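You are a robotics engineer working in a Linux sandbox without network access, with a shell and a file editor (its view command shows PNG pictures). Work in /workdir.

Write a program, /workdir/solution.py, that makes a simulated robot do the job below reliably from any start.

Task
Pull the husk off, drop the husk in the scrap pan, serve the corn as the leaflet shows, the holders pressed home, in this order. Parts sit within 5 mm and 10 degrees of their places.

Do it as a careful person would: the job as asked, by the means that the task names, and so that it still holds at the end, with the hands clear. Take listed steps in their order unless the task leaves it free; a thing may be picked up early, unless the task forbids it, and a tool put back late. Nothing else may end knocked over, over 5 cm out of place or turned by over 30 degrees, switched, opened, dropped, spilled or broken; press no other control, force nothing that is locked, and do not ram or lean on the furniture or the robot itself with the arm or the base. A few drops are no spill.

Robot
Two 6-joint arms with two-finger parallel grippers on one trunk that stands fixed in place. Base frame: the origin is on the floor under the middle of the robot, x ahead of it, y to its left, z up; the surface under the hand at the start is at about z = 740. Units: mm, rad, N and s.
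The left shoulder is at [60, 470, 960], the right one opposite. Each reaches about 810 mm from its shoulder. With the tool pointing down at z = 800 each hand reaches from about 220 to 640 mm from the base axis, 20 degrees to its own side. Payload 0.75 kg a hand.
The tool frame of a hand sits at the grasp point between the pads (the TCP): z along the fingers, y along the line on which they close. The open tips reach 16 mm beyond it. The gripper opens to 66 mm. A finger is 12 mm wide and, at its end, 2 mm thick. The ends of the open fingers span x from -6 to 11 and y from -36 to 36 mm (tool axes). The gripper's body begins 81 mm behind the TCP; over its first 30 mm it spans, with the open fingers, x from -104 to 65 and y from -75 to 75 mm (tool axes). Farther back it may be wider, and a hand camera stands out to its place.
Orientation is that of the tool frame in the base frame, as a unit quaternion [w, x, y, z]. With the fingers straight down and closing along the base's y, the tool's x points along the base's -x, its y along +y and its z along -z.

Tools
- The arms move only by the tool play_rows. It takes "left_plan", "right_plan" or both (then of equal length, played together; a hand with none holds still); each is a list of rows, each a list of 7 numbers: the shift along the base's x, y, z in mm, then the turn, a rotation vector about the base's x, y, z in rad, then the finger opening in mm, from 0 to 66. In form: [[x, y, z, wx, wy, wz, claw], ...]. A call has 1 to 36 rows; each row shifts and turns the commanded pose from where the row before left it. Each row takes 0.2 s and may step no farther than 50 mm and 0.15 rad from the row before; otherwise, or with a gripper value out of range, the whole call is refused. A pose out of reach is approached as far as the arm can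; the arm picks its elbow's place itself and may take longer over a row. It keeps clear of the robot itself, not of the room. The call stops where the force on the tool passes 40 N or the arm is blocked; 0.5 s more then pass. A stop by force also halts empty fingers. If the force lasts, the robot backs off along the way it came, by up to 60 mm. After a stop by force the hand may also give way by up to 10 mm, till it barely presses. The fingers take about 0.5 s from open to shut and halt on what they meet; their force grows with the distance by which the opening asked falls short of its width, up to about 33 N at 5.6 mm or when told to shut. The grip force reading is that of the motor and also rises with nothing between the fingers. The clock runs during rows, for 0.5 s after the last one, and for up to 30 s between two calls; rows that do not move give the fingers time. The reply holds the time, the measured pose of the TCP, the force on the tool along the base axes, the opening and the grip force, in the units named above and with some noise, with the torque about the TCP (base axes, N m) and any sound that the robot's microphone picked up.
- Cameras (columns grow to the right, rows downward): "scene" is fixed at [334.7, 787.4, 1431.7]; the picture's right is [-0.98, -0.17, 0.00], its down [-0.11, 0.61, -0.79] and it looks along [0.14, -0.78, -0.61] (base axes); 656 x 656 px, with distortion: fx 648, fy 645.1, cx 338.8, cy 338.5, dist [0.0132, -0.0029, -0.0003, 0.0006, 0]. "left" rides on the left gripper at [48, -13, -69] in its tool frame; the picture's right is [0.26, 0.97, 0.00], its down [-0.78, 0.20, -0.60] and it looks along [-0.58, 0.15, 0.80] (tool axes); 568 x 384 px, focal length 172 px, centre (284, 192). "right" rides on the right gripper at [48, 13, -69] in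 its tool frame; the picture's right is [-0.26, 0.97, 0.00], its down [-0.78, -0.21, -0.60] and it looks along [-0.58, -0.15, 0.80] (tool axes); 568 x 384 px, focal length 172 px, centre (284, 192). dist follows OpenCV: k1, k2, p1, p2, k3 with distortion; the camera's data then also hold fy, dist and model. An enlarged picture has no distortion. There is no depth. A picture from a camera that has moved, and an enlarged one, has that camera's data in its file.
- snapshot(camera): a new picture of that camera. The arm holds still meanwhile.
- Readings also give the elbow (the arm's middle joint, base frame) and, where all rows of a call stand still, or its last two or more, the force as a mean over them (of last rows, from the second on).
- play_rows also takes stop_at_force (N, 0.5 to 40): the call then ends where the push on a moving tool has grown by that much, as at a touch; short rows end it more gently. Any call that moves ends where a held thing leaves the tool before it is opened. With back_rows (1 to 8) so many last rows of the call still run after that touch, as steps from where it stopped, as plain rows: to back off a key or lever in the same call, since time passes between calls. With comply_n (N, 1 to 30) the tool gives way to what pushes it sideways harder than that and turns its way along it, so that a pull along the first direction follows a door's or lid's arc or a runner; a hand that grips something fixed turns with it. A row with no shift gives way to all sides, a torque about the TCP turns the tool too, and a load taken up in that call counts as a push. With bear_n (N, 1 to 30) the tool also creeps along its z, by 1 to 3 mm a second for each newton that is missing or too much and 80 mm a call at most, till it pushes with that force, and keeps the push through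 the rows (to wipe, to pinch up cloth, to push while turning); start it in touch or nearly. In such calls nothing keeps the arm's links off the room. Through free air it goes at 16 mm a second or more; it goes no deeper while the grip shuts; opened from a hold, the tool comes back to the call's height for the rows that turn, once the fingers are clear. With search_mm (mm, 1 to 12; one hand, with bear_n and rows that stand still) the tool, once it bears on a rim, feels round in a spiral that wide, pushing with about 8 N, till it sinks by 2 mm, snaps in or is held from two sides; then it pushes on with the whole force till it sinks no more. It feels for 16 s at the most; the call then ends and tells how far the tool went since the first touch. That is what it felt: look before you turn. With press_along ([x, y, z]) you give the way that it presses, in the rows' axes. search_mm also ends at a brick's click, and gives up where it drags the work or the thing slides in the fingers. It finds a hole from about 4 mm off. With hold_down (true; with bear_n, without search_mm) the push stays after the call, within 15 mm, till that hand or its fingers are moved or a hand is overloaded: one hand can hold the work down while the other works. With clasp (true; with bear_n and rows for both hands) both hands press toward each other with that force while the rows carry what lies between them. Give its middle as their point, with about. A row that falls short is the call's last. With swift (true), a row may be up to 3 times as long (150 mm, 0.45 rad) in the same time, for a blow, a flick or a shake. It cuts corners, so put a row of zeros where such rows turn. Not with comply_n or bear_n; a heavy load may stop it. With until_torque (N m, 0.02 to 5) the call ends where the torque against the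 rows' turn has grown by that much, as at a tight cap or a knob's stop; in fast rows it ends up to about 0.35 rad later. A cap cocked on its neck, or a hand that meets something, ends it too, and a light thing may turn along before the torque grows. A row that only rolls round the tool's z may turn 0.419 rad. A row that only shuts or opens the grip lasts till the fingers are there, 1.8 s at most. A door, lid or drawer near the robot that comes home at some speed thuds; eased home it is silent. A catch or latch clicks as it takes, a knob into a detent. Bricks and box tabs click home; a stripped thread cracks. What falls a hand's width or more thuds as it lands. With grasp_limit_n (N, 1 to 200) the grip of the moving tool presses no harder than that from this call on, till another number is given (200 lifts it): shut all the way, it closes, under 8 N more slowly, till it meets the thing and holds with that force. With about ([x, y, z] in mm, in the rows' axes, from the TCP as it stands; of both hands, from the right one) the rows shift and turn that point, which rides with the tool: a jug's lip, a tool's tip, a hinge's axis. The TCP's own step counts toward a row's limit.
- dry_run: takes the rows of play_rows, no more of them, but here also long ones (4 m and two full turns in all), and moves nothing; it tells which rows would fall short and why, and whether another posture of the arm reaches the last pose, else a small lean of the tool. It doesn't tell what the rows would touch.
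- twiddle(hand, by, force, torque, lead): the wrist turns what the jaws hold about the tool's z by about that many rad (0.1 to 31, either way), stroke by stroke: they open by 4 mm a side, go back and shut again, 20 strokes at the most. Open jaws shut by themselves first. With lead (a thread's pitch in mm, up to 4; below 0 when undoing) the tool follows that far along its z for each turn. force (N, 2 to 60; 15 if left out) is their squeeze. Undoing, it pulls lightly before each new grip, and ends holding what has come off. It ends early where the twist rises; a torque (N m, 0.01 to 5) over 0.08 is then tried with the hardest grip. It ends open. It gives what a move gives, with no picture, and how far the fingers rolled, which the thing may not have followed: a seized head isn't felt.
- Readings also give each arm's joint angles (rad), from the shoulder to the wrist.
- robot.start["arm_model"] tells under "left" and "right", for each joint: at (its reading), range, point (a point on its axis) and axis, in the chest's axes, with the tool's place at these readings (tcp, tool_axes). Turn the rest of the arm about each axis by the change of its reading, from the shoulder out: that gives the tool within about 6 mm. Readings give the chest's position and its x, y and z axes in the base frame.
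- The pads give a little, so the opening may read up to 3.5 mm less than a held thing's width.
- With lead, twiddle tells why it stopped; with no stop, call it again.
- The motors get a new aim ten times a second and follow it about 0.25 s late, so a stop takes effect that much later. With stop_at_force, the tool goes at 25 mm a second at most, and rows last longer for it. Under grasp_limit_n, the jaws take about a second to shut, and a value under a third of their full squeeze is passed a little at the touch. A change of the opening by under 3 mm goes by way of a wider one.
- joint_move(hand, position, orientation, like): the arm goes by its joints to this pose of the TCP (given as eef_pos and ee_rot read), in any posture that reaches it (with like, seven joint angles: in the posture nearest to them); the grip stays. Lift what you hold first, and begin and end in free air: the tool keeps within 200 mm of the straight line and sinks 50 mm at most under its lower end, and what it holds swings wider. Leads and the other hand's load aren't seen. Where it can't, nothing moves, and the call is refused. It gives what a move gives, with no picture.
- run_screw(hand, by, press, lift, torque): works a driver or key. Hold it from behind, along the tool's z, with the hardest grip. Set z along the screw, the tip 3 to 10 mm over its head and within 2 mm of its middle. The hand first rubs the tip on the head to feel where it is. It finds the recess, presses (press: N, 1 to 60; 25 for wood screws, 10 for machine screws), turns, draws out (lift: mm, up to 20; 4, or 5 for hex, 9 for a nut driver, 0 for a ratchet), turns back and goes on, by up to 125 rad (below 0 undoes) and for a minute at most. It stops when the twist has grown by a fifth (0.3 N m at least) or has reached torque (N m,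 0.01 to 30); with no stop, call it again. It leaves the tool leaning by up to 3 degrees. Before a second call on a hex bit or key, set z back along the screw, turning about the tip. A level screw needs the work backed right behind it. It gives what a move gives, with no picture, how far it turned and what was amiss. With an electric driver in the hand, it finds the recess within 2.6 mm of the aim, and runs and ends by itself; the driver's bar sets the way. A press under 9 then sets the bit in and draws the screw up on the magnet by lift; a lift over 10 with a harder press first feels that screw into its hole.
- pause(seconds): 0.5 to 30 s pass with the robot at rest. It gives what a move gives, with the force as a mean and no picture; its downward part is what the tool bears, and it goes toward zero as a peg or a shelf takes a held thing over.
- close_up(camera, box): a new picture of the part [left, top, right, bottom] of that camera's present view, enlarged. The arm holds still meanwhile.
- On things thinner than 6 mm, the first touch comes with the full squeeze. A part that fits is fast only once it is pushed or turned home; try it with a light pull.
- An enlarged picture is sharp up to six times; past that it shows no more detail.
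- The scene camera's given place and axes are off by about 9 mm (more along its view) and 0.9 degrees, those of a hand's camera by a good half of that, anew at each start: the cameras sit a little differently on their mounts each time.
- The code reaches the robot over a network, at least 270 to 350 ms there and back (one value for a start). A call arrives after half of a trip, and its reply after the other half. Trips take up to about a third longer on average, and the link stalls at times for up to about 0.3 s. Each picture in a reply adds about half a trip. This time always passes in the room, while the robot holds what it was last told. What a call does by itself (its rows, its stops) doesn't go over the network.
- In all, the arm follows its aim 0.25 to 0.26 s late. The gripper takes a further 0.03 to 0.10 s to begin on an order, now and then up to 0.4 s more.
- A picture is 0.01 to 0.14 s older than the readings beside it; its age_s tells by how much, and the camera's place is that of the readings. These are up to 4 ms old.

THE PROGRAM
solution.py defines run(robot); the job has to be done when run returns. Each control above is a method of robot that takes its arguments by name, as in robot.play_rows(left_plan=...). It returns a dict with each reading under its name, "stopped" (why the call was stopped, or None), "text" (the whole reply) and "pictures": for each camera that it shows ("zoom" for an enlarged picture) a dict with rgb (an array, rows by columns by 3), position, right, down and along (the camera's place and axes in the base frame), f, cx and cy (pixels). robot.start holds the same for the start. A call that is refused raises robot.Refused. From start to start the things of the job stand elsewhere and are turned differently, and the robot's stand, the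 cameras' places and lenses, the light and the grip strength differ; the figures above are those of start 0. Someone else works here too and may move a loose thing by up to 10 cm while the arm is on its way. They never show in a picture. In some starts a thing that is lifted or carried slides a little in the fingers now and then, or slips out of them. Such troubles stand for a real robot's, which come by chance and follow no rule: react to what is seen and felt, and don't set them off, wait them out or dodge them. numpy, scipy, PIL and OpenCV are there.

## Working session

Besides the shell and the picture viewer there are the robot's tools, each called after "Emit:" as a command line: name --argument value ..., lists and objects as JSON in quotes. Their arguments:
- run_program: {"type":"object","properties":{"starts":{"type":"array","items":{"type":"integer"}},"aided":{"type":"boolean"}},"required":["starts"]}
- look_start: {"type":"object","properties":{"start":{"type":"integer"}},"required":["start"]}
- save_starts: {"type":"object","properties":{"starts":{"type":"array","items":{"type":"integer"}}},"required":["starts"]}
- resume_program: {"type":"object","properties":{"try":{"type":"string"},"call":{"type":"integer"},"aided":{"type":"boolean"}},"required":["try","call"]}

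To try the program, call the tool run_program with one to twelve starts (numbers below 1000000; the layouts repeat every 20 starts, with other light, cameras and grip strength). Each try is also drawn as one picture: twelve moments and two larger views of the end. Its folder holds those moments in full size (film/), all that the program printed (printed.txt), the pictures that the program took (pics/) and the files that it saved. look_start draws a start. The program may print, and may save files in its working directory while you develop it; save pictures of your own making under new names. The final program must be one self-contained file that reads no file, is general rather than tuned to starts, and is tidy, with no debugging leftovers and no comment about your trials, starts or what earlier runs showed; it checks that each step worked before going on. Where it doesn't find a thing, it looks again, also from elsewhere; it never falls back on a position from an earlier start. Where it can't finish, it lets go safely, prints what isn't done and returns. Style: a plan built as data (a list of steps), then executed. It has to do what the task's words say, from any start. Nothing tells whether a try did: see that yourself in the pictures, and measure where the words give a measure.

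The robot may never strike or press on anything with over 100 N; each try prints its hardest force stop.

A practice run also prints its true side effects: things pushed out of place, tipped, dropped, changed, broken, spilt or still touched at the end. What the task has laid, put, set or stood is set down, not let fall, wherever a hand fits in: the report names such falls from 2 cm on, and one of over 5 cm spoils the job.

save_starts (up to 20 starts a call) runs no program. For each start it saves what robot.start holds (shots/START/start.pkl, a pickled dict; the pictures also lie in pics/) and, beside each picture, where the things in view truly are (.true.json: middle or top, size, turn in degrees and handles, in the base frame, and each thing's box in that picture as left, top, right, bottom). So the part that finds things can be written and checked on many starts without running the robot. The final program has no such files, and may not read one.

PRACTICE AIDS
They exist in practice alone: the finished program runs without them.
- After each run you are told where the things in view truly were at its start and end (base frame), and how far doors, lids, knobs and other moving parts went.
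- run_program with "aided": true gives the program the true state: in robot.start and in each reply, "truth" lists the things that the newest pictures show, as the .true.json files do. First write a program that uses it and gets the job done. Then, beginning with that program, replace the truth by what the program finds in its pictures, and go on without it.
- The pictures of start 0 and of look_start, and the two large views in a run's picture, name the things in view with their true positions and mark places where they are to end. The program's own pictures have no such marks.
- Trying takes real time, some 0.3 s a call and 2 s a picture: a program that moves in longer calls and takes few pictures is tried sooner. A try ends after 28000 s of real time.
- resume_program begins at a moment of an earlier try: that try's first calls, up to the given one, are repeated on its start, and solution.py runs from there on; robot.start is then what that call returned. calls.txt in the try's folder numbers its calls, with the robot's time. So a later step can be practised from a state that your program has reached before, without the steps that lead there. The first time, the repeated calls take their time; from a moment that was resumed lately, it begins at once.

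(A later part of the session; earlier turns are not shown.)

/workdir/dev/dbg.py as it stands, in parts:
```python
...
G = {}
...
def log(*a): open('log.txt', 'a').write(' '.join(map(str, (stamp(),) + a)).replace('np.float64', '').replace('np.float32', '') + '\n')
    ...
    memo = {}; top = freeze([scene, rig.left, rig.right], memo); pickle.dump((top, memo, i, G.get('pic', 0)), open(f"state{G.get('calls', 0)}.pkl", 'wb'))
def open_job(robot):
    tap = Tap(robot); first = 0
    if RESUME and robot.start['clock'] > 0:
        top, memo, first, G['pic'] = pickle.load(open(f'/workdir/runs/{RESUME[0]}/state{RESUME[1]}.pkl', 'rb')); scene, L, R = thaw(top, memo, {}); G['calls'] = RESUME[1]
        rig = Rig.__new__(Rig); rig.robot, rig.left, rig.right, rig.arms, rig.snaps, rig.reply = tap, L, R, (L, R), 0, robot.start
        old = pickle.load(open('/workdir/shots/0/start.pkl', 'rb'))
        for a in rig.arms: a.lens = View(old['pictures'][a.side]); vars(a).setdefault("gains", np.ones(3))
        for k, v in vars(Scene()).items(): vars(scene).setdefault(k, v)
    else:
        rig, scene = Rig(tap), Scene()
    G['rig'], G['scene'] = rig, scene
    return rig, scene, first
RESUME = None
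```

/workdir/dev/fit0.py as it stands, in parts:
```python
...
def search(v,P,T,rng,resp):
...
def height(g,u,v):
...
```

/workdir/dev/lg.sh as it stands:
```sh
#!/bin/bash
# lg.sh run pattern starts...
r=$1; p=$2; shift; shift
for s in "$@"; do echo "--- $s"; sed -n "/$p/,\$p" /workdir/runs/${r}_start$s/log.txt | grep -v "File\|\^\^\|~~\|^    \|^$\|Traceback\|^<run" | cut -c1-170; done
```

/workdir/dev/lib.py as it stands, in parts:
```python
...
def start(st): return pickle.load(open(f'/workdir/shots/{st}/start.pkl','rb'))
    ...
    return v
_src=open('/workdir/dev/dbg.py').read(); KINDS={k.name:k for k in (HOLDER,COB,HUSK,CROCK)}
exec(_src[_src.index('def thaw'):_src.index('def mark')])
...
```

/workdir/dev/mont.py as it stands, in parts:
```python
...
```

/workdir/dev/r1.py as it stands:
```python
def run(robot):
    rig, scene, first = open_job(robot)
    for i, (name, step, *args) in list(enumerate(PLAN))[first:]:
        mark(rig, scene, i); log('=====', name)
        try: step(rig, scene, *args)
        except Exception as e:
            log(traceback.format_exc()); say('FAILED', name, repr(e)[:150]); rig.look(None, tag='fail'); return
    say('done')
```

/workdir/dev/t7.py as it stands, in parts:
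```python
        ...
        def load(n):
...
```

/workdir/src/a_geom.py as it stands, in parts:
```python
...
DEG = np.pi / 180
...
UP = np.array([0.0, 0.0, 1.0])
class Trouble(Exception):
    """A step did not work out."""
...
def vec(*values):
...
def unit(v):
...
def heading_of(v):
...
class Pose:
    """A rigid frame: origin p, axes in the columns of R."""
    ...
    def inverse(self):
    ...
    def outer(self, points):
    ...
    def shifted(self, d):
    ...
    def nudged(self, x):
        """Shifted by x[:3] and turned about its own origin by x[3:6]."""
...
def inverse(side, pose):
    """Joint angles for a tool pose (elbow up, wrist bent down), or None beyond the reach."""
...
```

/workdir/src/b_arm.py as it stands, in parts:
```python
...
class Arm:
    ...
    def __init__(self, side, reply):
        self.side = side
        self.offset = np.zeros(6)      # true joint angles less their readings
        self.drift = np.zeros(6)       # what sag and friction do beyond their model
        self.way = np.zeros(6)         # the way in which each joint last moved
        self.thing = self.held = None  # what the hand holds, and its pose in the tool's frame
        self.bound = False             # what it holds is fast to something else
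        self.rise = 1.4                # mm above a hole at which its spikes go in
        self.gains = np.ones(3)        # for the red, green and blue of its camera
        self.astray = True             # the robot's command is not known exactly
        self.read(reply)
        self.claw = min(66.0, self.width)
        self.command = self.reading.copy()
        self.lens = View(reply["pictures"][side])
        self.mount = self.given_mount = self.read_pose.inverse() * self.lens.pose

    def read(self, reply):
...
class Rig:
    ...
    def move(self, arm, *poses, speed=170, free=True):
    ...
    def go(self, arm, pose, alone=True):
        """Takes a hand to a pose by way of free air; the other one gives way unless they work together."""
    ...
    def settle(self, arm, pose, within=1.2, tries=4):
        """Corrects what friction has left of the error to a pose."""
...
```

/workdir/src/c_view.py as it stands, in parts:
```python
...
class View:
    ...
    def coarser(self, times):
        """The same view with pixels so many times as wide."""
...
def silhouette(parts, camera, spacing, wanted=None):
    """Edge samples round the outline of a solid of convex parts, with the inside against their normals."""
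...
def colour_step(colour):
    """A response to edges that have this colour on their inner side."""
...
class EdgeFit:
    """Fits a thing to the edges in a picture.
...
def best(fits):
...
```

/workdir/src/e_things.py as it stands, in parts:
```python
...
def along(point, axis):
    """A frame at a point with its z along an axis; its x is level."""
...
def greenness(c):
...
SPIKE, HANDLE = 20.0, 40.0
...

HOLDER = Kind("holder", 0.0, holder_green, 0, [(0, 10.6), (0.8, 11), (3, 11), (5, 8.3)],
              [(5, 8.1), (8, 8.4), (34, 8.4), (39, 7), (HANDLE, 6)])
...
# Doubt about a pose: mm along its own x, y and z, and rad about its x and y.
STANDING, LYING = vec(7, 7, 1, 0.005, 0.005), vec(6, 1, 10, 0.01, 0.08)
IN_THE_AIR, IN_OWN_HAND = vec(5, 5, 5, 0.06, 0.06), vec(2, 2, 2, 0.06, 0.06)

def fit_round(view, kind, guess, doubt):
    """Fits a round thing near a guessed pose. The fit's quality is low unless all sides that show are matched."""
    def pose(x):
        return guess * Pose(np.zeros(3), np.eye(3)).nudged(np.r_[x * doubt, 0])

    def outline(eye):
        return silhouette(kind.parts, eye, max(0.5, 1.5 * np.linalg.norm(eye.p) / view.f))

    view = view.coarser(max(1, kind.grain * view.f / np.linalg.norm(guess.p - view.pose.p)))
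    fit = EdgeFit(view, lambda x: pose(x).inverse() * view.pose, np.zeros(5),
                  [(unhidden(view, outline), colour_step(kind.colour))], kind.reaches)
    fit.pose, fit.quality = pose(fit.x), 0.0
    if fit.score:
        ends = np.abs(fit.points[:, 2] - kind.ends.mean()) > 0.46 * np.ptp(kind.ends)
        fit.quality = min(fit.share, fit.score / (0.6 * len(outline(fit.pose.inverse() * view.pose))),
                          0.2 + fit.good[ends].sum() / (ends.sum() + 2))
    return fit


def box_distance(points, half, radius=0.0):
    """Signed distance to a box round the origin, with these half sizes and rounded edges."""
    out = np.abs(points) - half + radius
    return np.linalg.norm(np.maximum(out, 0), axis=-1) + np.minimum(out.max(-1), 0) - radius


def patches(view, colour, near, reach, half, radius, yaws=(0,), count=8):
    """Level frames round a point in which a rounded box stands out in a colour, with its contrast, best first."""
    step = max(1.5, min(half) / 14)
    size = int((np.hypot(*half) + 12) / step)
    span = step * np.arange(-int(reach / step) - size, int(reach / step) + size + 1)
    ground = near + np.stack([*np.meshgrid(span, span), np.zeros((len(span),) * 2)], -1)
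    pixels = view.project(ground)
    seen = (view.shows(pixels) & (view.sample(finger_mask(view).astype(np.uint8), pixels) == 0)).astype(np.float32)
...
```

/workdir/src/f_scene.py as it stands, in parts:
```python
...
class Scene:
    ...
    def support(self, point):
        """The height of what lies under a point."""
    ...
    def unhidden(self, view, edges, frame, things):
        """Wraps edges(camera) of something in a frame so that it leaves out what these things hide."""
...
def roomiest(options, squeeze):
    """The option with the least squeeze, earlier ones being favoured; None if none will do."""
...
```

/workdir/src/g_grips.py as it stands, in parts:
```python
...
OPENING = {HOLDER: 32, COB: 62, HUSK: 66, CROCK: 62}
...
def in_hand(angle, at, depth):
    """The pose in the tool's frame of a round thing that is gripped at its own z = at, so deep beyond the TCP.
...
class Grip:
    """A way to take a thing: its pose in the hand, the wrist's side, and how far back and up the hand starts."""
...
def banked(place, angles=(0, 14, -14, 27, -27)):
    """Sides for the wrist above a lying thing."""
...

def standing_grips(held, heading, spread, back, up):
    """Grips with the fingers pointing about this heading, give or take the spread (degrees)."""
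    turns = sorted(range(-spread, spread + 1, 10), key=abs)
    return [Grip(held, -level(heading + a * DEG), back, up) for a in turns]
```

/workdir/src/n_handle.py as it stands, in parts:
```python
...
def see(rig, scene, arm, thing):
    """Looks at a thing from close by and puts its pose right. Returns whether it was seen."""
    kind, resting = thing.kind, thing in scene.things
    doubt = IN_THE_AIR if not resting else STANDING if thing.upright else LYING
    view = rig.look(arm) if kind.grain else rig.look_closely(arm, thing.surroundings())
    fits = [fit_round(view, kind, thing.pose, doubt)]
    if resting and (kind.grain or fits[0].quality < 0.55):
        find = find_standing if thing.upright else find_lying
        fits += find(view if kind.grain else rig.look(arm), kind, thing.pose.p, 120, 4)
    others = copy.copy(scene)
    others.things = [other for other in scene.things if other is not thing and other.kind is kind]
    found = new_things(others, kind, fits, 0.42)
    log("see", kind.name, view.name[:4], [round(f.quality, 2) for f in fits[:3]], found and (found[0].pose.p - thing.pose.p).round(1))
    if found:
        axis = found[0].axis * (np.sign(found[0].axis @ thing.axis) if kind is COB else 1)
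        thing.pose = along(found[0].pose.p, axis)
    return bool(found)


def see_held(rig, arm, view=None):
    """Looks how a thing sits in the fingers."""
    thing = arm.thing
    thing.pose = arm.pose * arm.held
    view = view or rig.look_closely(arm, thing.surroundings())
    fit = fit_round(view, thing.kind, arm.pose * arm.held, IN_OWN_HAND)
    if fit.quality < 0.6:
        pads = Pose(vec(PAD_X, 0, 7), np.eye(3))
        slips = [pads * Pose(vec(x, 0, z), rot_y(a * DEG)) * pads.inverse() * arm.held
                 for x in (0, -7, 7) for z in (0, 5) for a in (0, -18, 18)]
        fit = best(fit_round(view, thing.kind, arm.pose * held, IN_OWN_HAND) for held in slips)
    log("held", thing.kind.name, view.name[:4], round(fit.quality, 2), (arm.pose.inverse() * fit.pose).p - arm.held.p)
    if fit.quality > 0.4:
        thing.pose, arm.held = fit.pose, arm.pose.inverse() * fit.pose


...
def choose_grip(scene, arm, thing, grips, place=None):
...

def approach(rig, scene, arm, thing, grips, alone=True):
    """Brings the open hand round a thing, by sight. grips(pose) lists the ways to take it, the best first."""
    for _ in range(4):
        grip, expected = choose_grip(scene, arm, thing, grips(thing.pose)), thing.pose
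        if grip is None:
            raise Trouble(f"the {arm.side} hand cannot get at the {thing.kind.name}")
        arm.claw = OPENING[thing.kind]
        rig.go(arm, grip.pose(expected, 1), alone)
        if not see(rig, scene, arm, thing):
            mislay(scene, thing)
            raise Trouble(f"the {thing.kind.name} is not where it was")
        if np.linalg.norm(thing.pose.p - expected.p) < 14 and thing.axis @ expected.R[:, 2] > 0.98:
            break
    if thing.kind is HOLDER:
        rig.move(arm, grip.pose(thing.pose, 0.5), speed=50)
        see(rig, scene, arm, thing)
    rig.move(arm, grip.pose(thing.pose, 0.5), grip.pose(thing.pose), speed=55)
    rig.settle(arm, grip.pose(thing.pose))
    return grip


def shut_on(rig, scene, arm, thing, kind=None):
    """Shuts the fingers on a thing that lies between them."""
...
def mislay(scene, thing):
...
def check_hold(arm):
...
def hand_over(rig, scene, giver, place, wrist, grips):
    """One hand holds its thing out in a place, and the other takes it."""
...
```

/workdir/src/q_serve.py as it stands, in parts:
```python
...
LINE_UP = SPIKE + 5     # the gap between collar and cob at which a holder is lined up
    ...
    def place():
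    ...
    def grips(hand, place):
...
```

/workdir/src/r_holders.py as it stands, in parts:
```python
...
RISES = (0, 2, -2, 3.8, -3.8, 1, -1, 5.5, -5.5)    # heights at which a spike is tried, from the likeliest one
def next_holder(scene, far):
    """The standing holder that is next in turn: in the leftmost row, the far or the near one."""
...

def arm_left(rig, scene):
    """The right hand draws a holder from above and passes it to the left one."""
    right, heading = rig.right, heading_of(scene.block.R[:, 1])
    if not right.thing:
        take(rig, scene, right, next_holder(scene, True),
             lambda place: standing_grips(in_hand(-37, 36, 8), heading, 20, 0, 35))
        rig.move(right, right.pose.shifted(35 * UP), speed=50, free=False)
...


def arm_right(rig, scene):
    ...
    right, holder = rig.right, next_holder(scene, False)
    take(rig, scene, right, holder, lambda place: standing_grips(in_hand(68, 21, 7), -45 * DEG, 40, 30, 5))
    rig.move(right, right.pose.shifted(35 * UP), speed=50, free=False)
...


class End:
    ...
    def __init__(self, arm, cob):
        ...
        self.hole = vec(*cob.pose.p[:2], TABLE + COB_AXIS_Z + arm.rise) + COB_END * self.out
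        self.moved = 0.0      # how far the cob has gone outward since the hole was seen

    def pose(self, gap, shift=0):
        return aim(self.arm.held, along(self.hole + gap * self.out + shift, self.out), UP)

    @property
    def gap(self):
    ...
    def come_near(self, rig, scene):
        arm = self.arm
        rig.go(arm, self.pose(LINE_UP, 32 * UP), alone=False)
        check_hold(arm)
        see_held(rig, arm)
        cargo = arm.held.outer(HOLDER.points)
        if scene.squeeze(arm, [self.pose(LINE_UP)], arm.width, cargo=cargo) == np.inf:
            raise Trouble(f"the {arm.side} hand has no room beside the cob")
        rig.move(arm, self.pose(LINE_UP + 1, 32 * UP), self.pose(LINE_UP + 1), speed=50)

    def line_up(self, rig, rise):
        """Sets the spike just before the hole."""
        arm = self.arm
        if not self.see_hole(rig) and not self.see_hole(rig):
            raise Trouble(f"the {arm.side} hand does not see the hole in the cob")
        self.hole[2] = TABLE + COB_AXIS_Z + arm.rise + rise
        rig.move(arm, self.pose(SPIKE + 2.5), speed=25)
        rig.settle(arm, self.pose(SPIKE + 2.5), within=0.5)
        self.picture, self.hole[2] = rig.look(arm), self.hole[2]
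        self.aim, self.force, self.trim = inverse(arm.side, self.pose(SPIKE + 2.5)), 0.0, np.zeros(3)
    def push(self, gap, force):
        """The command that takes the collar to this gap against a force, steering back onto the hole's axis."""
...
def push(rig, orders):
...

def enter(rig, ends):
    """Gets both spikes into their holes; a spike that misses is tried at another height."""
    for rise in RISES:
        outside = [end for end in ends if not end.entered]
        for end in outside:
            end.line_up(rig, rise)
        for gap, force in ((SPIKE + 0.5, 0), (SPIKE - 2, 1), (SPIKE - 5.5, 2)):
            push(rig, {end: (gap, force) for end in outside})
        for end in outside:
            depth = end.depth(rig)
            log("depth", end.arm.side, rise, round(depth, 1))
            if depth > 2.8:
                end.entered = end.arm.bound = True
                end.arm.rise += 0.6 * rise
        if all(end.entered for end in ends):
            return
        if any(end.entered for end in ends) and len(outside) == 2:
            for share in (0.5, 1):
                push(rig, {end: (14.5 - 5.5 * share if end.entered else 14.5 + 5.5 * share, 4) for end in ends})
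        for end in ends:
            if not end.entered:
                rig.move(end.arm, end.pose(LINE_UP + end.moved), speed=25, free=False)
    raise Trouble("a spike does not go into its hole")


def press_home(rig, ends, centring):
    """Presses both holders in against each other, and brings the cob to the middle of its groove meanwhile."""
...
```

View /workdir/dev/m1.png

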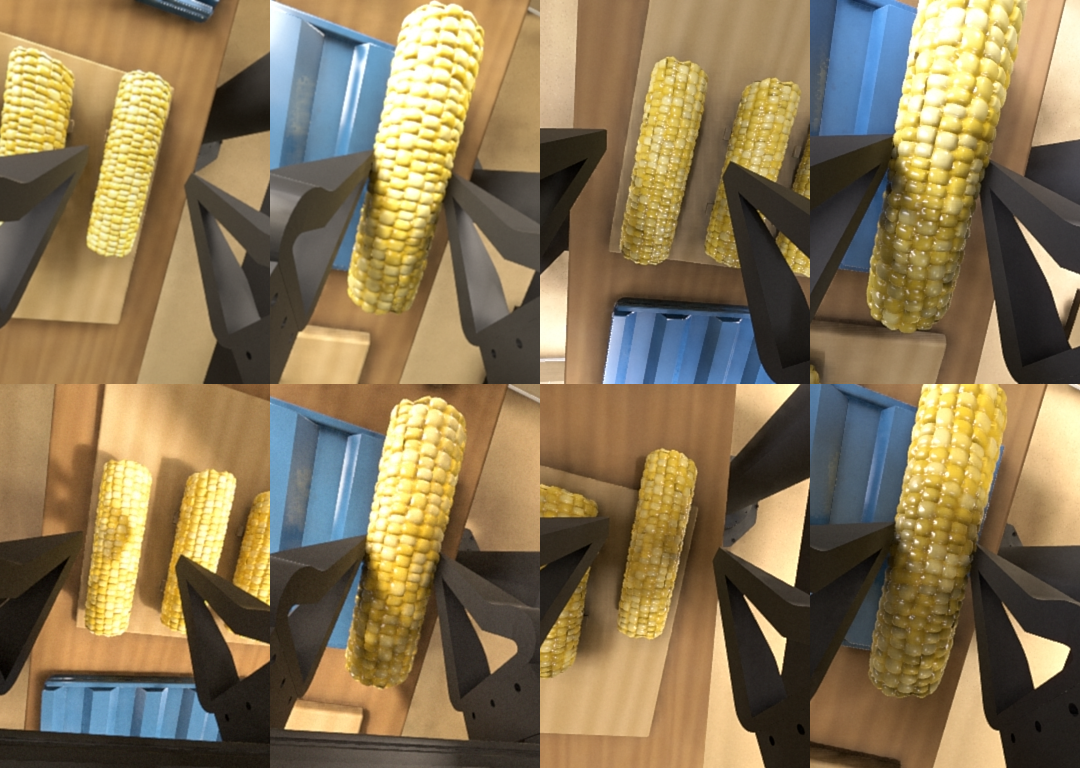

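```bash
cd /workdir; cat > dev/ed.py <<'E'
def sub(f,a,b):
    s=open('/workdir/src/'+f).read(); assert s.count(a)==1,(f,a,s.count(a)); open('/workdir/src/'+f,'w').write(s.replace(a,b))
def fn(f,name,new):
    """replace a top-level def/class"""
    import re
    s=open('/workdir/src/'+f).read(); m=re.search(r'^(def|class) '+name+r'\b.*?(?=^\S|\Z)',s.replace('\n\n\n','\n\n\n'),re.S|re.M)
    a=m.start(); e=re.search(r'\n\n\n(?=\S)|\n*\Z',s[a:]); b=a+e.start()
    open('/workdir/src/'+f,'w').write((s[:a]+new.strip('\n')+s[b:]) if new.strip() else s[:a]+s[b:].lstrip('\n'))
E
python3 - <<'E'
exec(open('/workdir/dev/ed.py').read())
sub('e_things.py','[(0, 10.6), (0.8, 11), (3, 11), (5, 8.3)]','[(0, 10.9), (0.8, 11.25), (3, 11.25), (5, 8.3)]')
fn('e_things.py','fit_round','''
def fit_round(view, kind, guess, doubt):
    """Fits a round thing near a guessed pose. The fit's quality is low unless all sides that show are matched."""
    def outline(eye):
        return silhouette(kind.parts, eye, max(0.5, 1.5 * np.linalg.norm(eye.p) / view.f))

    view = view.coarser(max(1, kind.grain * view.f / np.linalg.norm(guess.p - view.pose.p)))
    fit = fit_pose(view, guess, doubt, (unhidden(view, outline), colour_step(kind.colour)), kind.reaches)
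    if fit.score:
        eye = fit.pose.inverse() * view.pose
        fit.quality = min(fit.share, fit.score / (0.6 * len(outline(eye))))
        if abs(unit(eye.p)[2]) < 0.9:
            ends = np.abs(fit.points[:, 2] - kind.ends.mean()) > 0.46 * np.ptp(kind.ends)
            fit.quality = min(fit.quality, 0.2 + fit.good[ends].sum() / (ends.sum() + 2))
    return fit


def fit_held(view, kind, guess):
    """Fits a thing in the camera's own hand. Of a holder, the collar and the handle's end stand clear."""
    def ends(eye):
        edges = silhouette(HOLDER.parts, eye, 0.4)
        beside_spike = np.abs(np.cross(unit(eye.p * [1, 1, 0]), edges[:, :3])[:, 2]) > 3
        return edges[(edges[:, 2] < 4.5) & beside_spike | (edges[:, 2] > HANDLE - 2.5)]

    def response(profile):
        green = np.pad(greenness(profile), ((0, 0), (2, 2)), "edge")
        return np.linalg.norm(profile[:, 2:] - profile[:, :-2], axis=-1) * (green[:, :-6] - green[:, 6:] > 0.03)

    if kind is not HOLDER:
        return fit_round(view, kind, guess, IN_OWN_HAND)
    return fit_pose(view, guess, IN_OWN_HAND * [1, 1, 1, 0.5, 0.5], (ends, response), (5, 3, 2, 1.2, 0.7, 0.6))
''')
sub('e_things.py','def fit_round(','''def fit_pose(view, guess, doubt, feature, reaches):
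    def pose(x):
        return guess * Pose(np.zeros(3), np.eye(3)).nudged(np.r_[x * doubt, 0])

    fit = EdgeFit(view, lambda x: pose(x).inverse() * view.pose, np.zeros(5), [feature], reaches)
    fit.pose, fit.quality = pose(fit.x), fit.share
    return fit


def fit_round(''')
sub('n_handle.py','fit = fit_round(view, thing.kind, arm.pose * arm.held, IN_OWN_HAND)','fit = fit_held(view, thing.kind, arm.pose * arm.held)')
sub('n_handle.py','best(fit_round(view, thing.kind, arm.pose * held, IN_OWN_HAND) for held in slips)','best(fit_held(view, thing.kind, arm.pose * held) for held in slips)')
sub('n_handle.py','''    doubt = IN_THE_AIR if not resting else STANDING if thing.upright else LYING
''','''    doubt = IN_THE_AIR if not resting else STANDING if thing.upright else LYING
    if doubt is LYING:
        middle = thing.pose.p
        thing.pose = along(vec(*middle[:2], scene.support(middle) + kind.radius - 0.8), thing.axis * [1, 1, 0])
''')
sub('e_things.py','vec(6, 1, 10, 0.01, 0.08)','vec(6, 0.5, 10, 0.01, 0.08)')
fn('n_handle.py','approach','''
def approach(rig, scene, arm, thing, grips, alone=True, spying=None):
    """Brings the open hand round a thing, by sight.

    grips(pose) lists the ways to take it, the best first. The hand looks from where it starts, or else from where
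    one of the spying grips would start."""
    def choose(options):
        grip = choose_grip(scene, arm, thing, options(thing.pose))
        if grip is None:
            raise Trouble(f"the {arm.side} hand cannot get at the {thing.kind.name}")
        return grip

    arm.claw = OPENING[thing.kind]
    for _ in range(4):
        grip, expected = choose(spying or grips), thing.pose
        rig.go(arm, grip.pose(expected, 1), alone)
        if not see(rig, scene, arm, thing):
            mislay(scene, thing)
            raise Trouble(f"the {thing.kind.name} is not where it was")
        if np.linalg.norm(thing.pose.p - expected.p) < 14 and thing.axis @ expected.R[:, 2] > 0.98:
            break
    if spying:
        grip = choose(grips)
        rig.go(arm, grip.pose(thing.pose, 1), alone)
    rig.move(arm, grip.pose(thing.pose, 0.7), grip.pose(thing.pose), speed=55)
    rig.settle(arm, grip.pose(thing.pose))
''')
fn('n_handle.py','take','''
def take(rig, scene, arm, thing, grips, spying=None):
    approach(rig, scene, arm, thing, grips, spying=spying)
    shut_on(rig, scene, arm, thing)
''')
sub('g_grips.py','def standing_grips(held, heading, spread, back, up):','def standing_grips(held, heading, spread, back, up, step=10):')
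sub('g_grips.py','range(-spread, spread + 1, 10)','range(-spread, spread + 1, step)')
fn('r_holders.py','arm_left','''
def top_grips(scene):
    return lambda place: standing_grips(in_hand(-37, 36, 8), heading_of(scene.block.R[:, 1]), 20, 0, 35)


def side_grips(place):
    return [grip for angle in (68, 65) for grip in standing_grips(in_hand(angle, 21, 7), -35 * DEG, 30, 10, 30, 5)]


def arm_left(rig, scene):
    """The right hand draws a holder from above and passes it to the left one."""
    right = rig.right
    if not right.thing:
        take(rig, scene, right, next_holder(scene, True), top_grips(scene))
        rig.move(right, right.pose.shifted(35 * UP), speed=50, free=False)
    hand_over(rig, scene, right, along(vec(370, 120, 860), vec(0, -np.sin(16 * DEG), np.cos(16 * DEG))), vec(0, -1, 0),
              lambda place: [Grip(in_hand(70, 16, 6), unit(np.cross(place.R[:, 2], [1, 0, 0])), back=35)])
''')
sub('r_holders.py','take(rig, scene, right, holder, lambda place: standing_grips(in_hand(68, 21, 7), -45 * DEG, 40, 30, 5))','take(rig, scene, right, holder, side_grips, top_grips(scene))')
sub('r_holders.py','''        self.moved = 0.0      # how far the cob has gone outward since the hole was seen
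''','''        self.moved = 0.0      # how far the cob has gone outward since the hole was seen
        self.wrist = UP
''')
sub('r_holders.py','self.out), UP)\n\n    @property','self.out), self.wrist)\n\n    @property')
fn('r_holders.py','enter','''
def enter(rig, ends):
    """Gets both spikes into their holes; a spike that misses is tried at another height."""
    for rise in RISES:
        outside = [end for end in ends if not end.entered]
        for end in outside:
            end.line_up(rig, rise)
        for gap, force in ((SPIKE + 0.5, 0), (SPIKE - 2, 1), (SPIKE - 5.5, 2)):
            push(rig, {end: (gap, force) for end in outside})
        for end in outside:
            depth = end.depth(rig)
            log("depth", end.arm.side, rise, round(depth, 1))
            if depth > 2.8:
                end.entered = end.arm.bound = True
                end.arm.rise += 0.5 * rise
        if all(end.entered for end in ends):
            return
        if any(end.entered for end in ends) and len(outside) == 2:
            for share in (0.5, 1):
                push(rig, {end: (14.5 - 5.5 * share if end.entered else 14.5 + 5.5 * share, 4) for end in ends})
        for end in ends:
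            if not end.entered:
                end.moved = end.gap - SPIKE
                rig.move(end.arm, end.pose(LINE_UP + 2 + end.moved), speed=25, free=False)
    raise Trouble("a spike does not go into its hole")
''')
sub('r_holders.py','''        arm = self.arm
        rig.go(arm, self.pose(LINE_UP, 32 * UP), alone=False)
        check_hold(arm)
        see_held(rig, arm)
        cargo = arm.held.outer(HOLDER.points)
        if scene.squeeze(arm, [self.pose(LINE_UP)], arm.width, cargo=cargo) == np.inf:
            raise Trouble(f"the {arm.side} hand has no room beside the cob")
''','''        arm = self.arm

        def squeeze(wrist):
            self.wrist = wrist
            return scene.squeeze(arm, [self.pose(LINE_UP), self.pose(4)], arm.width, scene.served)

        def choose_wrist():
            self.wrist = roomiest(banked(along(self.hole, self.out), (0, 6, -6, 12, -12, 18, -18)), squeeze)
            if self.wrist is None:
                raise Trouble(f"the {arm.side} hand has no room beside the cob")

        choose_wrist()
        rig.go(arm, self.pose(LINE_UP, 32 * UP), alone=False)
        check_hold(arm)
        see_held(rig, arm)
        choose_wrist()
        log("wrist", self.wrist * 57, round(squeeze(self.wrist)), arm.held.p)
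''')
sub('b_arm.py','self.rise = 1.4 ','self.rise = 0.8 ')
E
sed -i 's/^RESUME = None/RESUME = None/' dev/dbg.py; python3 - <<'E'
s=open('/workdir/dev/dbg.py').read()
s=s.replace("top, memo, first, G['pic'] = pickle.load(open(f'/workdir/runs/{RESUME[0]}/state{RESUME[1]}.pkl', 'rb'))","RESUME = find_state(robot); top, memo, first, G['pic'] = pickle.load(open(f'/workdir/runs/{RESUME[0]}/state{RESUME[1]}.pkl', 'rb'))")
s=s.replace("if RESUME and robot.start['clock'] > 0:","if robot.start['clock'] > 0:").replace("RESUME = None\n","")
s=s.replace("def open_job","""def find_state(robot):
    import glob
    for f in sorted(glob.glob('/workdir/runs/*/state*.pkl'), reverse=True):
        memo = pickle.load(open(f, 'rb'))[1]; at = [d['read_pose'] for c, d in memo.values() if c == 'Arm']
        ps = [memo[a[1]][1]['p'][1] for a in at]
        if all(np.abs(p - robot.start[s + '_eef_pos']).max() < 0.35 for p, s in zip(ps, ('left', 'right'))):
            print('from', f); return f.split('/')[-2], int(f.split('state')[-1][:-4])
def open_job""")
open('/workdir/dev/dbg.py','w').write(s)
E
dev/mk.sh dev/r1.py; grep -n "lay cob 1" runs/018_start*/log.txt | head -8
```

```text
2093 solution.py
runs/018_start0/log.txt:29:[183s #88] ===== lay cob 1 in its groove
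runs/018_start1/log.txt:31:[183s #87] ===== lay cob 1 in its groove
runs/018_start11/log.txt:29:[193s #89] ===== lay cob 1 in its groove
runs/018_start2/log.txt:23:[161s #72] ===== lay cob 1 in its groove
```

Emit:
resume_program --try "018_start2" --call 72 --aided true

```text
start 2: the program ran to its end; ended at 418 s after 125 calls; force stops 1, the hardest at 40 N; side effects: cob holder5 is still touched; picture: runs/019_start2/film.png
truly, at the start (base frame, mm): husk middle [330.0, 315.0, 778.0], turned -91.0 degrees; scrap pan inside top [524.0, -285.0, 744.0], turned 92.0 degrees; corn server middle [433.0, 5.0, 749.0], turned -88.0 degrees; trimmed cob middle [330.0, 248.0, 778.0], turned 91.0 degrees; trimmed cob middle [407.0, 257.0, 774.0], turned -95.0 degrees; trimmed cob middle [484.0, 257.0, 774.0], turned -95.0 degrees; trimmed cob middle [561.0, 257.0, 774.0], turned -96.0 degrees; butter crock middle [368.0, -376.0, 770.0], turned -89.0 degrees; corn holder middle [340.0, -173.0, 786.0], turned -89.0 degrees; corn holder middle [341.0, -219.0, 786.0], turned -89.0 degrees; corn holder middle [341.0, -265.0, 786.0], turned -89.0 degrees; corn holder middle [342.0, -311.0, 786.0], turned -89.0 degrees; corn holder middle [388.0, -172.0, 786.0], turned -89.0 degrees; corn holder middle [389.0, -218.0, 786.0], turned -89.0 degrees; corn holder middle [389.0, -264.0, 786.0], turned -89.0 degrees; corn holder middle [390.0, -310.0, 786.0], turned -89.0 degrees
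truly, at the end (base frame, mm): husk middle [526.0, -286.0, 771.0], turned -178.0 degrees; corn server middle [433.0, 5.0, 749.0], turned -88.0 degrees; trimmed cob middle [307.0, 3.0, 770.0], turned 2.0 degrees; trimmed cob middle [373.0, 0.0, 770.0], turned -147.0 degrees; trimmed cob middle [484.0, 257.0, 774.0], turned -30.0 degrees; trimmed cob middle [561.0, 257.0, 774.0], turned -30.0 degrees; butter crock middle [368.0, -376.0, 770.0], turned -89.0 degrees; corn holder middle [311.0, -82.0, 770.0], turned -178.0 degrees; corn holder middle [340.0, -219.0, 786.0], turned -89.0 degrees; corn holder middle [341.0, -265.0, 786.0], turned -89.0 degrees; corn holder middle [342.0, -311.0, 786.0], turned -89.0 degrees; corn holder middle [303.0, 88.0, 770.0], turned -178.0 degrees; corn holder middle [331.0, 71.0, 883.0], turned -100.0 degrees; corn holder middle [389.0, -264.0, 786.0], turned -89.0 degrees; corn holder middle [390.0, -310.0, 786.0], turned -89.0 degrees; cob board middle [445.0, 295.0, 748.0], turned -90.0 degrees
from /workdir/runs/018_start2/state72.pkl
[418s #196] FAILED press the holders of cob 2 home Trouble('a move was cut short: stopped in row 4 (right hand): the force on the tool passed its limit at 40 N (the readings are from after the stop) (h
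```

Emit:
resume_program --try "018_start11" --call 89 --aided true

```text
start 11: the program ran to its end; ended at 437 s after 132 calls; force stops 0; side effects: none; picture: runs/020_start11/film.png
truly, at the start (base frame, mm): husk middle [339.0, 366.0, 778.0], turned -100.0 degrees; scrap pan inside top [530.0, -290.0, 744.0], turned 90.0 degrees; corn server middle [448.0, -32.0, 749.0], turned -88.0 degrees; trimmed cob middle [329.0, 300.0, 778.0], turned 82.0 degrees; trimmed cob middle [406.0, 297.0, 774.0], turned -104.0 degrees; trimmed cob middle [482.0, 285.0, 774.0], turned -104.0 degrees; trimmed cob middle [558.0, 273.0, 774.0], turned -105.0 degrees; butter crock middle [375.0, -388.0, 770.0], turned -87.0 degrees; corn holder middle [341.0, -187.0, 786.0], turned -87.0 degrees; corn holder middle [343.0, -233.0, 786.0], turned -87.0 degrees; corn holder middle [345.0, -279.0, 786.0], turned -87.0 degrees; corn holder middle [348.0, -325.0, 786.0], turned -87.0 degrees; corn holder middle [389.0, -185.0, 786.0], turned -87.0 degrees; corn holder middle [391.0, -230.0, 786.0], turned -87.0 degrees; corn holder middle [393.0, -276.0, 786.0], turned -87.0 degrees; corn holder middle [395.0, -322.0, 786.0], turned -87.0 degrees
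truly, at the end (base frame, mm): husk middle [534.0, -285.0, 771.0], turned 179.0 degrees; corn server middle [431.0, 1.0, 749.0], turned -90.0 degrees; trimmed cob middle [305.0, 3.0, 770.0], turned 1.0 degrees; trimmed cob middle [371.0, -3.0, 770.0], turned -149.0 degrees; trimmed cob middle [482.0, 285.0, 774.0], turned -55.0 degrees; trimmed cob middle [558.0, 273.0, 774.0], turned -55.0 degrees; butter crock middle [375.0, -388.0, 770.0], turned -87.0 degrees; corn holder middle [307.0, -82.0, 770.0], turned -180.0 degrees; corn holder middle [345.0, -279.0, 786.0], turned -87.0 degrees; corn holder middle [348.0, -325.0, 786.0], turned -87.0 degrees; corn holder middle [304.0, 88.0, 770.0], turned 3.0 degrees; corn holder middle [391.0, -230.0, 786.0], turned -87.0 degrees; corn holder middle [393.0, -276.0, 786.0], turned -87.0 degrees; corn holder middle [396.0, -322.0, 786.0], turned -87.0 degrees; holder board middle [370.0, -291.0, 758.0], turned -87.0 degrees; scrap pan middle [530.0, -290.0, 765.0], turned -90.0 degrees
from /workdir/runs/018_start11/state89.pkl
[434s #220] FAILED press the holders of cob 2 home Trouble('the holder is not where it was')
```

```bash
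cd /workdir; dev/lg.sh 019 "lay cob 1" 2; dev/lg.sh 020 "lay cob 1" 11
```

```text
--- 2
[161s #72] ===== lay cob 1 in its groove
[168s #74] see cob v021 [(0.78), (0.71), (0.74)] [-7.4  3.5  0.2]
[178s #79] shut left cob 43.7
[186s #81] held cob v022 0.96 [ 1.3 -1.1 -4. ]
[186s #81] server v022 0.68 142 0.73 [ 2.3  0.4 -0.1  0.7 -0.  -0. ]
[200s #90] server v023 0.82 243 0.76 [-0.9  0.7  0.1  0.9  0.1  0.1]
[200s #91] see cob v024 [(0.84), (0.77), (0.4)] [-2.2 -4.7  0.2]
[200s #91] cob off [-2.5 -2.5] -4.556236071100507
[200s #91] ===== press the holders of cob 1 home
[208s #94] see holder v025 [(0.78)] [ 0.4 -0.7 -0.4]
[218s #100] shut right holder 15.0
[230s #104] see holder v026 [(0.7)] [0.5 1.5 1. ]
[240s #107] shut left holder 16.2
[251s #111] see holder v027 [(0.76)] [ 1.2 -0.7 -0.5]
[264s #116] shut right holder 14.6
[273s #119] held holder v028 0.88 [ 0.4 -0.2 -3. ]
[273s #119] wrist [ 0.  0. 57.] 4 [17.9 -0.2  9.2]
[281s #122] held holder v029 0.83 [-0.9  0.5 -1.5]
[281s #122] wrist [ 0.  0. 57.] 0 [22.3  0.5 13.8]
[284s #124] held holder v030 0.86 [-0.1 -0.   0.2]
[284s #124] hole left [-0.9  1.7  0. ]
[288s #128] held holder v032 0.85 [-0.1  0.1  0.2]
[288s #128] hole right [-1.1  3.1  0. ]
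[299s #135] push 20.5/0:21.8[-1.4 -0.4]F3.0 20.5/0:20.8[ 1.8 -0.4]F-2.6
[300s #136] push 18.0/1:19.7[-0.9 -0.3]F3.9 18.0/1:19.2[1.5 0.1]F-2.8
[302s #137] push 14.5/2:15.8[-0.6 -0.2]F4.6 14.5/2:14.8[-0.3  0.2]F-4.2
[302s #138] likeness 0.91 0.6
[302s #138] depth left 0 5.7
[302s #139] likeness 0.87 -0.3
[302s #139] depth right 0 5.8
[304s #140] push 11.0/2:14.1[ 1.5 -1. ]F6.7 11.0/2:13.6[ 1.4 -0.8]F-7.9
[306s #141] push 10.1/5:11.1[-1.6  0. ]F-0.9 5.9/5:4.5[-0.5  0.4]F-7.5
[308s #142] push 7.8/5:9.8[-1.1 -0.9]F10.6 2.2/5:3.9[ 0.5 -1.2]F-9.5
[309s #143] push 5.6/8:9.4[ 0.4 -0.6]F12.9 -1.6/8:2.8[ 2.4 -0.3]F-12.7
[309s #144] TEXT heard: snap, snap
[310s #144] push 4.2/13:4.7[1.7 2.1]F14.9 -4.2/13:-3.0[1.1 1.9]F-14.9
[312s #145] push 4.6/16:4.5[1.4 1.7]F12.8 -4.6/16:-2.5[2.3 0.9]F-12.5
[314s #146] push 5.1/19:4.1[0.9 1.1]F16.1 -5.1/19:-2.5[1.7 0.4]F-17.0
[315s #147] push 5.7/22:4.1[0.6 0.4]F17.2 -5.7/22:-2.9[0.7 0.3]F-23.3
[317s #148] push 6.0/25:4.1[-0.5  0.3]F15.8 -6.0/25:-4.1[1.2 1. ]F-25.8
[318s #149] push 6.0/15:4.9[ 0.5 -0.3]F15.4 -6.0/15:-5.3[1.4 1. ]F-15.9
[320s #150] push 5.7/6:4.2[-1.9 -0.5]F4.4 -5.7/6:-4.9[-0.7 -0.5]F-3.8
[321s #151] push 5.7/0:4.3[-2.3 -0.3]F0.4 -5.7/0:-5.2[-1.1 -0.2]F2.7
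[321s #152] held holder v036 0.58 [-7.9  0.2  9. ]
[321s #153] likeness 0.80 5.7
[321s #153] home left 2.9
[321s #154] held holder v038 0.8 [-1.5 -0.3  0.6]
[321s #155] likeness 0.55 -3.9
[321s #155] home right -1.0
[330s #159] ===== lay cob 2 in its groove
[338s #161] see cob v040 [(0.7), (0.68), (0.83)] [-0.2  3.2  0.2]
[344s #164] shut left cob 43.5
[355s #167] held cob v041 0.89 [ 0.9 -0.8 -3.9]
[355s #167] server v041 0.7 152 0.58 [-2.5 -0.1 -0.1  0.6 -0.  -0. ]
[369s #176] server v042 0.73 177 0.77 [-1.   0.7  0.1  0.4  0.  -0.1]
[369s #177] see cob v043 [(0.77), (0.77), (0.71)] [0.1 0.  0.2]
[369s #177] cob off [ 0.6 -0.3] 0.011198080179070757
[369s #177] ===== press the holders of cob 2 home
[376s #180] see holder v044 [(0.75)] [-0.2 -0.3 -0.7]
[381s #183] shut right holder 15.0
[394s #187] see holder v045 [(0.75)] [ 1.1 -0.1  1.6]
[408s #193] shut left holder 17.2
[416s #196] STOPPED play_rows stopped in row 4 (right hand): the force on the tool passed its limit at 40 N (the readings are from after the stop) (hand on the other arm)
[418s #196] FAILED press the holders of cob 2 home Trouble('a move was cut short: stopped in row 4 (right hand): the force on the tool passed its limit at 40 N (the readi
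--- 11
[193s #89] ===== lay cob 1 in its groove
[198s #91] see cob v023 [(0.74), (0.74), (0.2)] [ 1.3 -1.3  0.2]
[203s #93] shut left cob 43.8
[207s #95] held cob v024 0.95 [ 0.2 -1.2 -3.3]
[207s #95] server v024 0.76 70 1.0 [ 1.9  0.2 -0.   0.7 -0.   0. ]
[217s #101] server v025 0.76 182 0.88 [-1.1  0.4 -0.   0.6 -0.   0.2]
[217s #102] see cob v026 [(0.74), (0.74), (0.29)] [-0.3 -3.6  0.2]
[217s #102] cob off [-1.2  0.6] -3.5696584127110143
[217s #102] ===== press the holders of cob 1 home
[225s #105] see holder v027 [(0.73)] [-1.7 -0.7 -1.7]
[230s #108] shut right holder 15.0
[243s #112] see holder v028 [(0.76)] [3.  0.2 3. ]
[253s #115] shut left holder 17.1
[263s #119] see holder v029 [(0.78)] [ 1.3 -2.9 -1.9]
[279s #126] shut right holder 14.7
[289s #129] held holder v030 0.87 [ 3.1 -1.1 -4. ]
[289s #129] wrist [ 0.  0. 57.] 0 [21.2 -1.1  6.9]
[298s #132] held holder v031 0.85 [-2.2 -0.1 -1.8]
[298s #132] wrist [-6.   0.1 56.7] 0 [18.3 -0.1 14.2]
[300s #134] held holder v032 0.87 [-0.1  0.1 -0.5]
[300s #134] hole left [-1.8  2.6  0. ]
[309s #141] held holder v034 0.85 [-0.   0.1 -0. ]
[309s #141] hole right [-0.2  1.7  0. ]
[320s #148] push 20.5/0:22.0[ 1.4 -0.6]F3.5 20.5/0:20.8[ 1.7 -0.1]F-2.3
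[322s #149] push 18.0/1:17.4[-0.  -0.2]F3.0 18.0/1:18.5[ 0.6 -0.6]F-3.6
[323s #150] push 14.5/2:15.3[1.3 0.4]F7.4 14.5/2:15.9[1.  0.1]F-4.9
[323s #151] likeness 0.68 4.2
[323s #151] depth left 0 8.2
[323s #152] likeness 0.92 -5.1
[323s #152] depth right 0 -0.5
[326s #153] push 11.8/4:10.0[0.4 0.2]F6.2 17.2/4:17.6[-0.9  1.7]F1.3
[327s #154] push 9.0/4:8.5[ 0.2 -0.1]F7.9 20.0/4:18.2[-1.6  1.5]F1.4
[329s #156] held holder v038 0.81 [-0.1 -0.1  0.2]
[329s #156] hole right [-0.9 -3.4  0. ]
[340s #163] push 20.5/0:22.0[-1.   0.2]F0.0
[341s #164] push 18.0/1:21.2[ 0.2 -0.8]F-6.8
[343s #165] push 14.5/2:19.8[ 1.7 -1.7]F-8.7
[343s #166] likeness 0.89 -1.8
[343s #166] depth right 2 -1.4
[345s #168] held holder v041 0.87 [ 0.1  0.2 -0.8]
[345s #168] hole right [ 2.2 -2.1  0. ]
[356s #175] push 20.5/0:21.2[-0.3 -0.8]F-2.0
[358s #176] push 18.0/1:18.1[-1.7 -0. ]F-3.9
[359s #177] push 14.5/2:15.4[0.4 0. ]F-4.3
[359s #178] likeness 0.91 -0.3
[359s #178] depth right -2 4.9
[362s #179] push 11.0/2:7.7[-0.3 -0. ]F-4.4 11.0/2:10.2[-1.1  0.5]F-4.0
[363s #180] push 10.4/2:9.8[0.8 0.1]F4.6 5.6/2:6.4[ 0.3 -0.9]F-5.7
[364s #181] push 8.4/2:10.6[ 1.2 -0. ]F6.3 1.6/2:3.3[ 0.8 -0.7]F-6.4
[366s #182] push 5.3/4:8.2[ 2.2 -0.2]F9.8 -1.3/4:1.4[ 0.7 -0.9]F-8.9
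[368s #183] push 3.4/8:7.5[ 2.4 -0.2]F13.2 -3.4/8:-0.3[ 0.4 -0.9]F-9.9
[368s #184] TEXT heard: snap
[369s #184] push 3.2/12:2.2[0.2 0.3]F6.0 -3.2/12:-1.4[-1.2 -0.1]F-6.7
[369s #185] TEXT heard: snap
[370s #185] push 4.1/15:0.7[-0.3  1.6]F6.9 -4.1/15:-4.2[-0.5  1.5]F-14.5
[372s #186] push 4.6/18:2.7[0.7 0.9]F15.3 -4.6/18:-6.7[1.1 3.1]F-18.2
[374s #187] push 4.1/21:1.4[1.4 0.7]F22.8 -4.1/21:-7.7[2.5 3.4]F-14.4
[375s #188] push 3.6/24:-1.4[0.6 1.3]F24.0 -3.6/24:-7.5[1.4 2.4]F-18.6
[377s #189] push 3.9/14:-1.4[-0.1  0.1]F7.3 -3.9/14:-8.6[-0.7  1.1]F-7.6
[378s #190] push 3.8/6:-1.0[-2.2 -1. ]F1.3 -3.8/6:-8.7[-2.3 -0.2]F-1.6
[380s #191] push 3.7/0:-0.3[-1.8 -1.3]F-1.9 -3.7/0:-9.6[-2.  -0.5]F3.4
[380s #192] held holder v044 0.43 [-13.9   1.2  11.8]
[380s #193] likeness 0.57 5.4
[380s #193] home left 7.8
[380s #194] held holder v046 0.79 [-3.2 -0.6  1.9]
[380s #195] likeness 0.80 -7.8
[380s #195] home right 0.1
[389s #199] ===== lay cob 2 in its groove
[397s #201] see cob v048 [(0.74), (0.69), (0.89)] [-3.   2.3  0.2]
[402s #203] shut left cob 43.8
[413s #206] held cob v049 0.89 [ 0.4 -1.  -2.4]
[413s #206] server v049 0.63 84 0.78 [-1.4  0.7 -0.1  0.2 -0.1  0.1]
[427s #215] server v050 0.67 153 0.8 [-0.6  0.4  0.1  0.1 -0.  -0. ]
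[427s #216] see cob v051 [(0.74), (0.67), (0.42)] [0.8 0.4 0.3]
[427s #216] cob off [0.1 1.4] 0.3880947525012459
[427s #216] ===== press the holders of cob 2 home
[434s #220] see holder v052 [(0.25), (0.42), (0.35)] []
[434s #220] FAILED press the holders of cob 2 home Trouble('the holder is not where it was')
```

```bash
cd /workdir; A=runs/019_start2; B=runs/020_start11; python3 dev/mont.py dev/m1.png 4 0.68 $A/v036*.png $A/v038*.png $B/v044*.png $B/v046*.png $B/v052*.png $B/v053*.png $A/v045*.png $B/v028*.png; cd dev; python3 t36.py '020_start11/v0[34]*right*.png' | cut -c1-130;  python3 t36.py '019_start2/v03[0-5]*.png' | cut -c1-130
```

```text
v031_right_see_held.pn  est [ 306.4 -116.2  805. ] axis [-1.9 -0.3] true-est [2.6 0.2 2. ] cob [306.  -1. 770.] held [20.5 -0.  16
v034_right_see_hole.pn  est [ 303.7 -118.2  768.4] axis [-1.9  0.3] true-est [2.3 3.2 0.6] cob [306.  -1. 770.] held [18.3 -0.1 14
v035_right_line_up.png  est [ 304.3 -112.1  773.2] axis [-0.8  0.6] true-est [1.7 4.1 0.8] cob [306.  -1. 770.] held [18.2 -0.  14
v037_right_depth.png    est [ 306.  -105.2  772.1] axis [-1.3  0.2] true-est [2.  3.2 0.9] cob [306.   3. 771.] held [18.2 -0.  14
v038_right_see_hole.pn  est [ 303.7 -114.5  772.6] axis [-1.3 -0.4] true-est [2.3 3.5 0.4] cob [304.  -3. 770.] held [18.2 -0.  14
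v039_right_line_up.png  est [ 301.1 -115.6  771.1] axis [-1.4 -0.1] true-est [1.9 3.6 0.9] cob [305.  -4. 770.] held [18.2 -0.1 14
v040_right_depth.png    est [ 306.2 -111.1  772.4] axis [-1.6  0.7] true-est [1.8 3.1 1.6] cob [306.  -3. 770.] held [18.2 -0.1 14
v041_right_see_hole.pn  est [ 304.3 -117.5  775.7] axis [-1.6  0.3] true-est [2.7 3.5 1.3] cob [306.  -4. 770.] held [18.2 -0.1 14
v042_right_line_up.png  est [ 305.7 -115.3  769.6] axis [-1.4  0. ] true-est [2.3 3.3 0.4] cob [306.  -5. 770.] held [18.3  0.1 13
v043_right_depth.png    est [ 306.8 -107.9  769.9] axis [-1.3  0.2] true-est [2.2 2.9 0.1] cob [307.  -5. 771.] held [18.3  0.1 13
v046_right_see_held.pn  est [305.  -83.3 769.5] axis [-0.5 -0.4] true-est [1.  1.3 0.5] cob [304.   3. 771.] held [18.3  0.1 13.7]
v047_right_depth.png    est [304.8 -85.4 767.3] axis [0.1 4.7] true-est [1.2 3.4 2.7] cob [304.   3. 771.] held [15.1 -0.5 15.5] 
v030_left_see_hole.png  est [301.8 112.  770.1] axis [-3.2 -0. ] true-est [ 0.2 -6.  -0.1] cob [306.  -2. 770.] held [17.9 -0.2  9
v031_left_line_up.png   est [300.9 110.4 771.8] axis [-3.2  0.1] true-est [ 0.1 -5.4  0.2] cob [306.  -2. 770.] held [17.8 -0.3  9
v032_right_see_hole.pn  est [ 314.9 -109.4  770.5] axis [3.2 0.2] true-est [-2.9 -7.6 -0.5] cob [306.  -2. 770.] held [22.3  0.5 1
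v033_right_line_up.png  est [ 314.  -101.9  770.8] axis [3.5 0.5] true-est [-3.  -7.1 -0.8] cob [306.  -1. 770.] held [22.2  0.6 1
v034_left_depth.png     est [302.  103.2 771.9] axis [-3.   0.6] true-est [-0.  -5.2  0.1] cob [306.  -2. 771.] held [17.8 -0.3  9
v035_right_depth.png    est [312.  -93.9 772. ] axis [3.6 0.5] true-est [-3.  -7.1  0. ] cob [306.  -2. 771.] held [22.2  0.6 13.9
```

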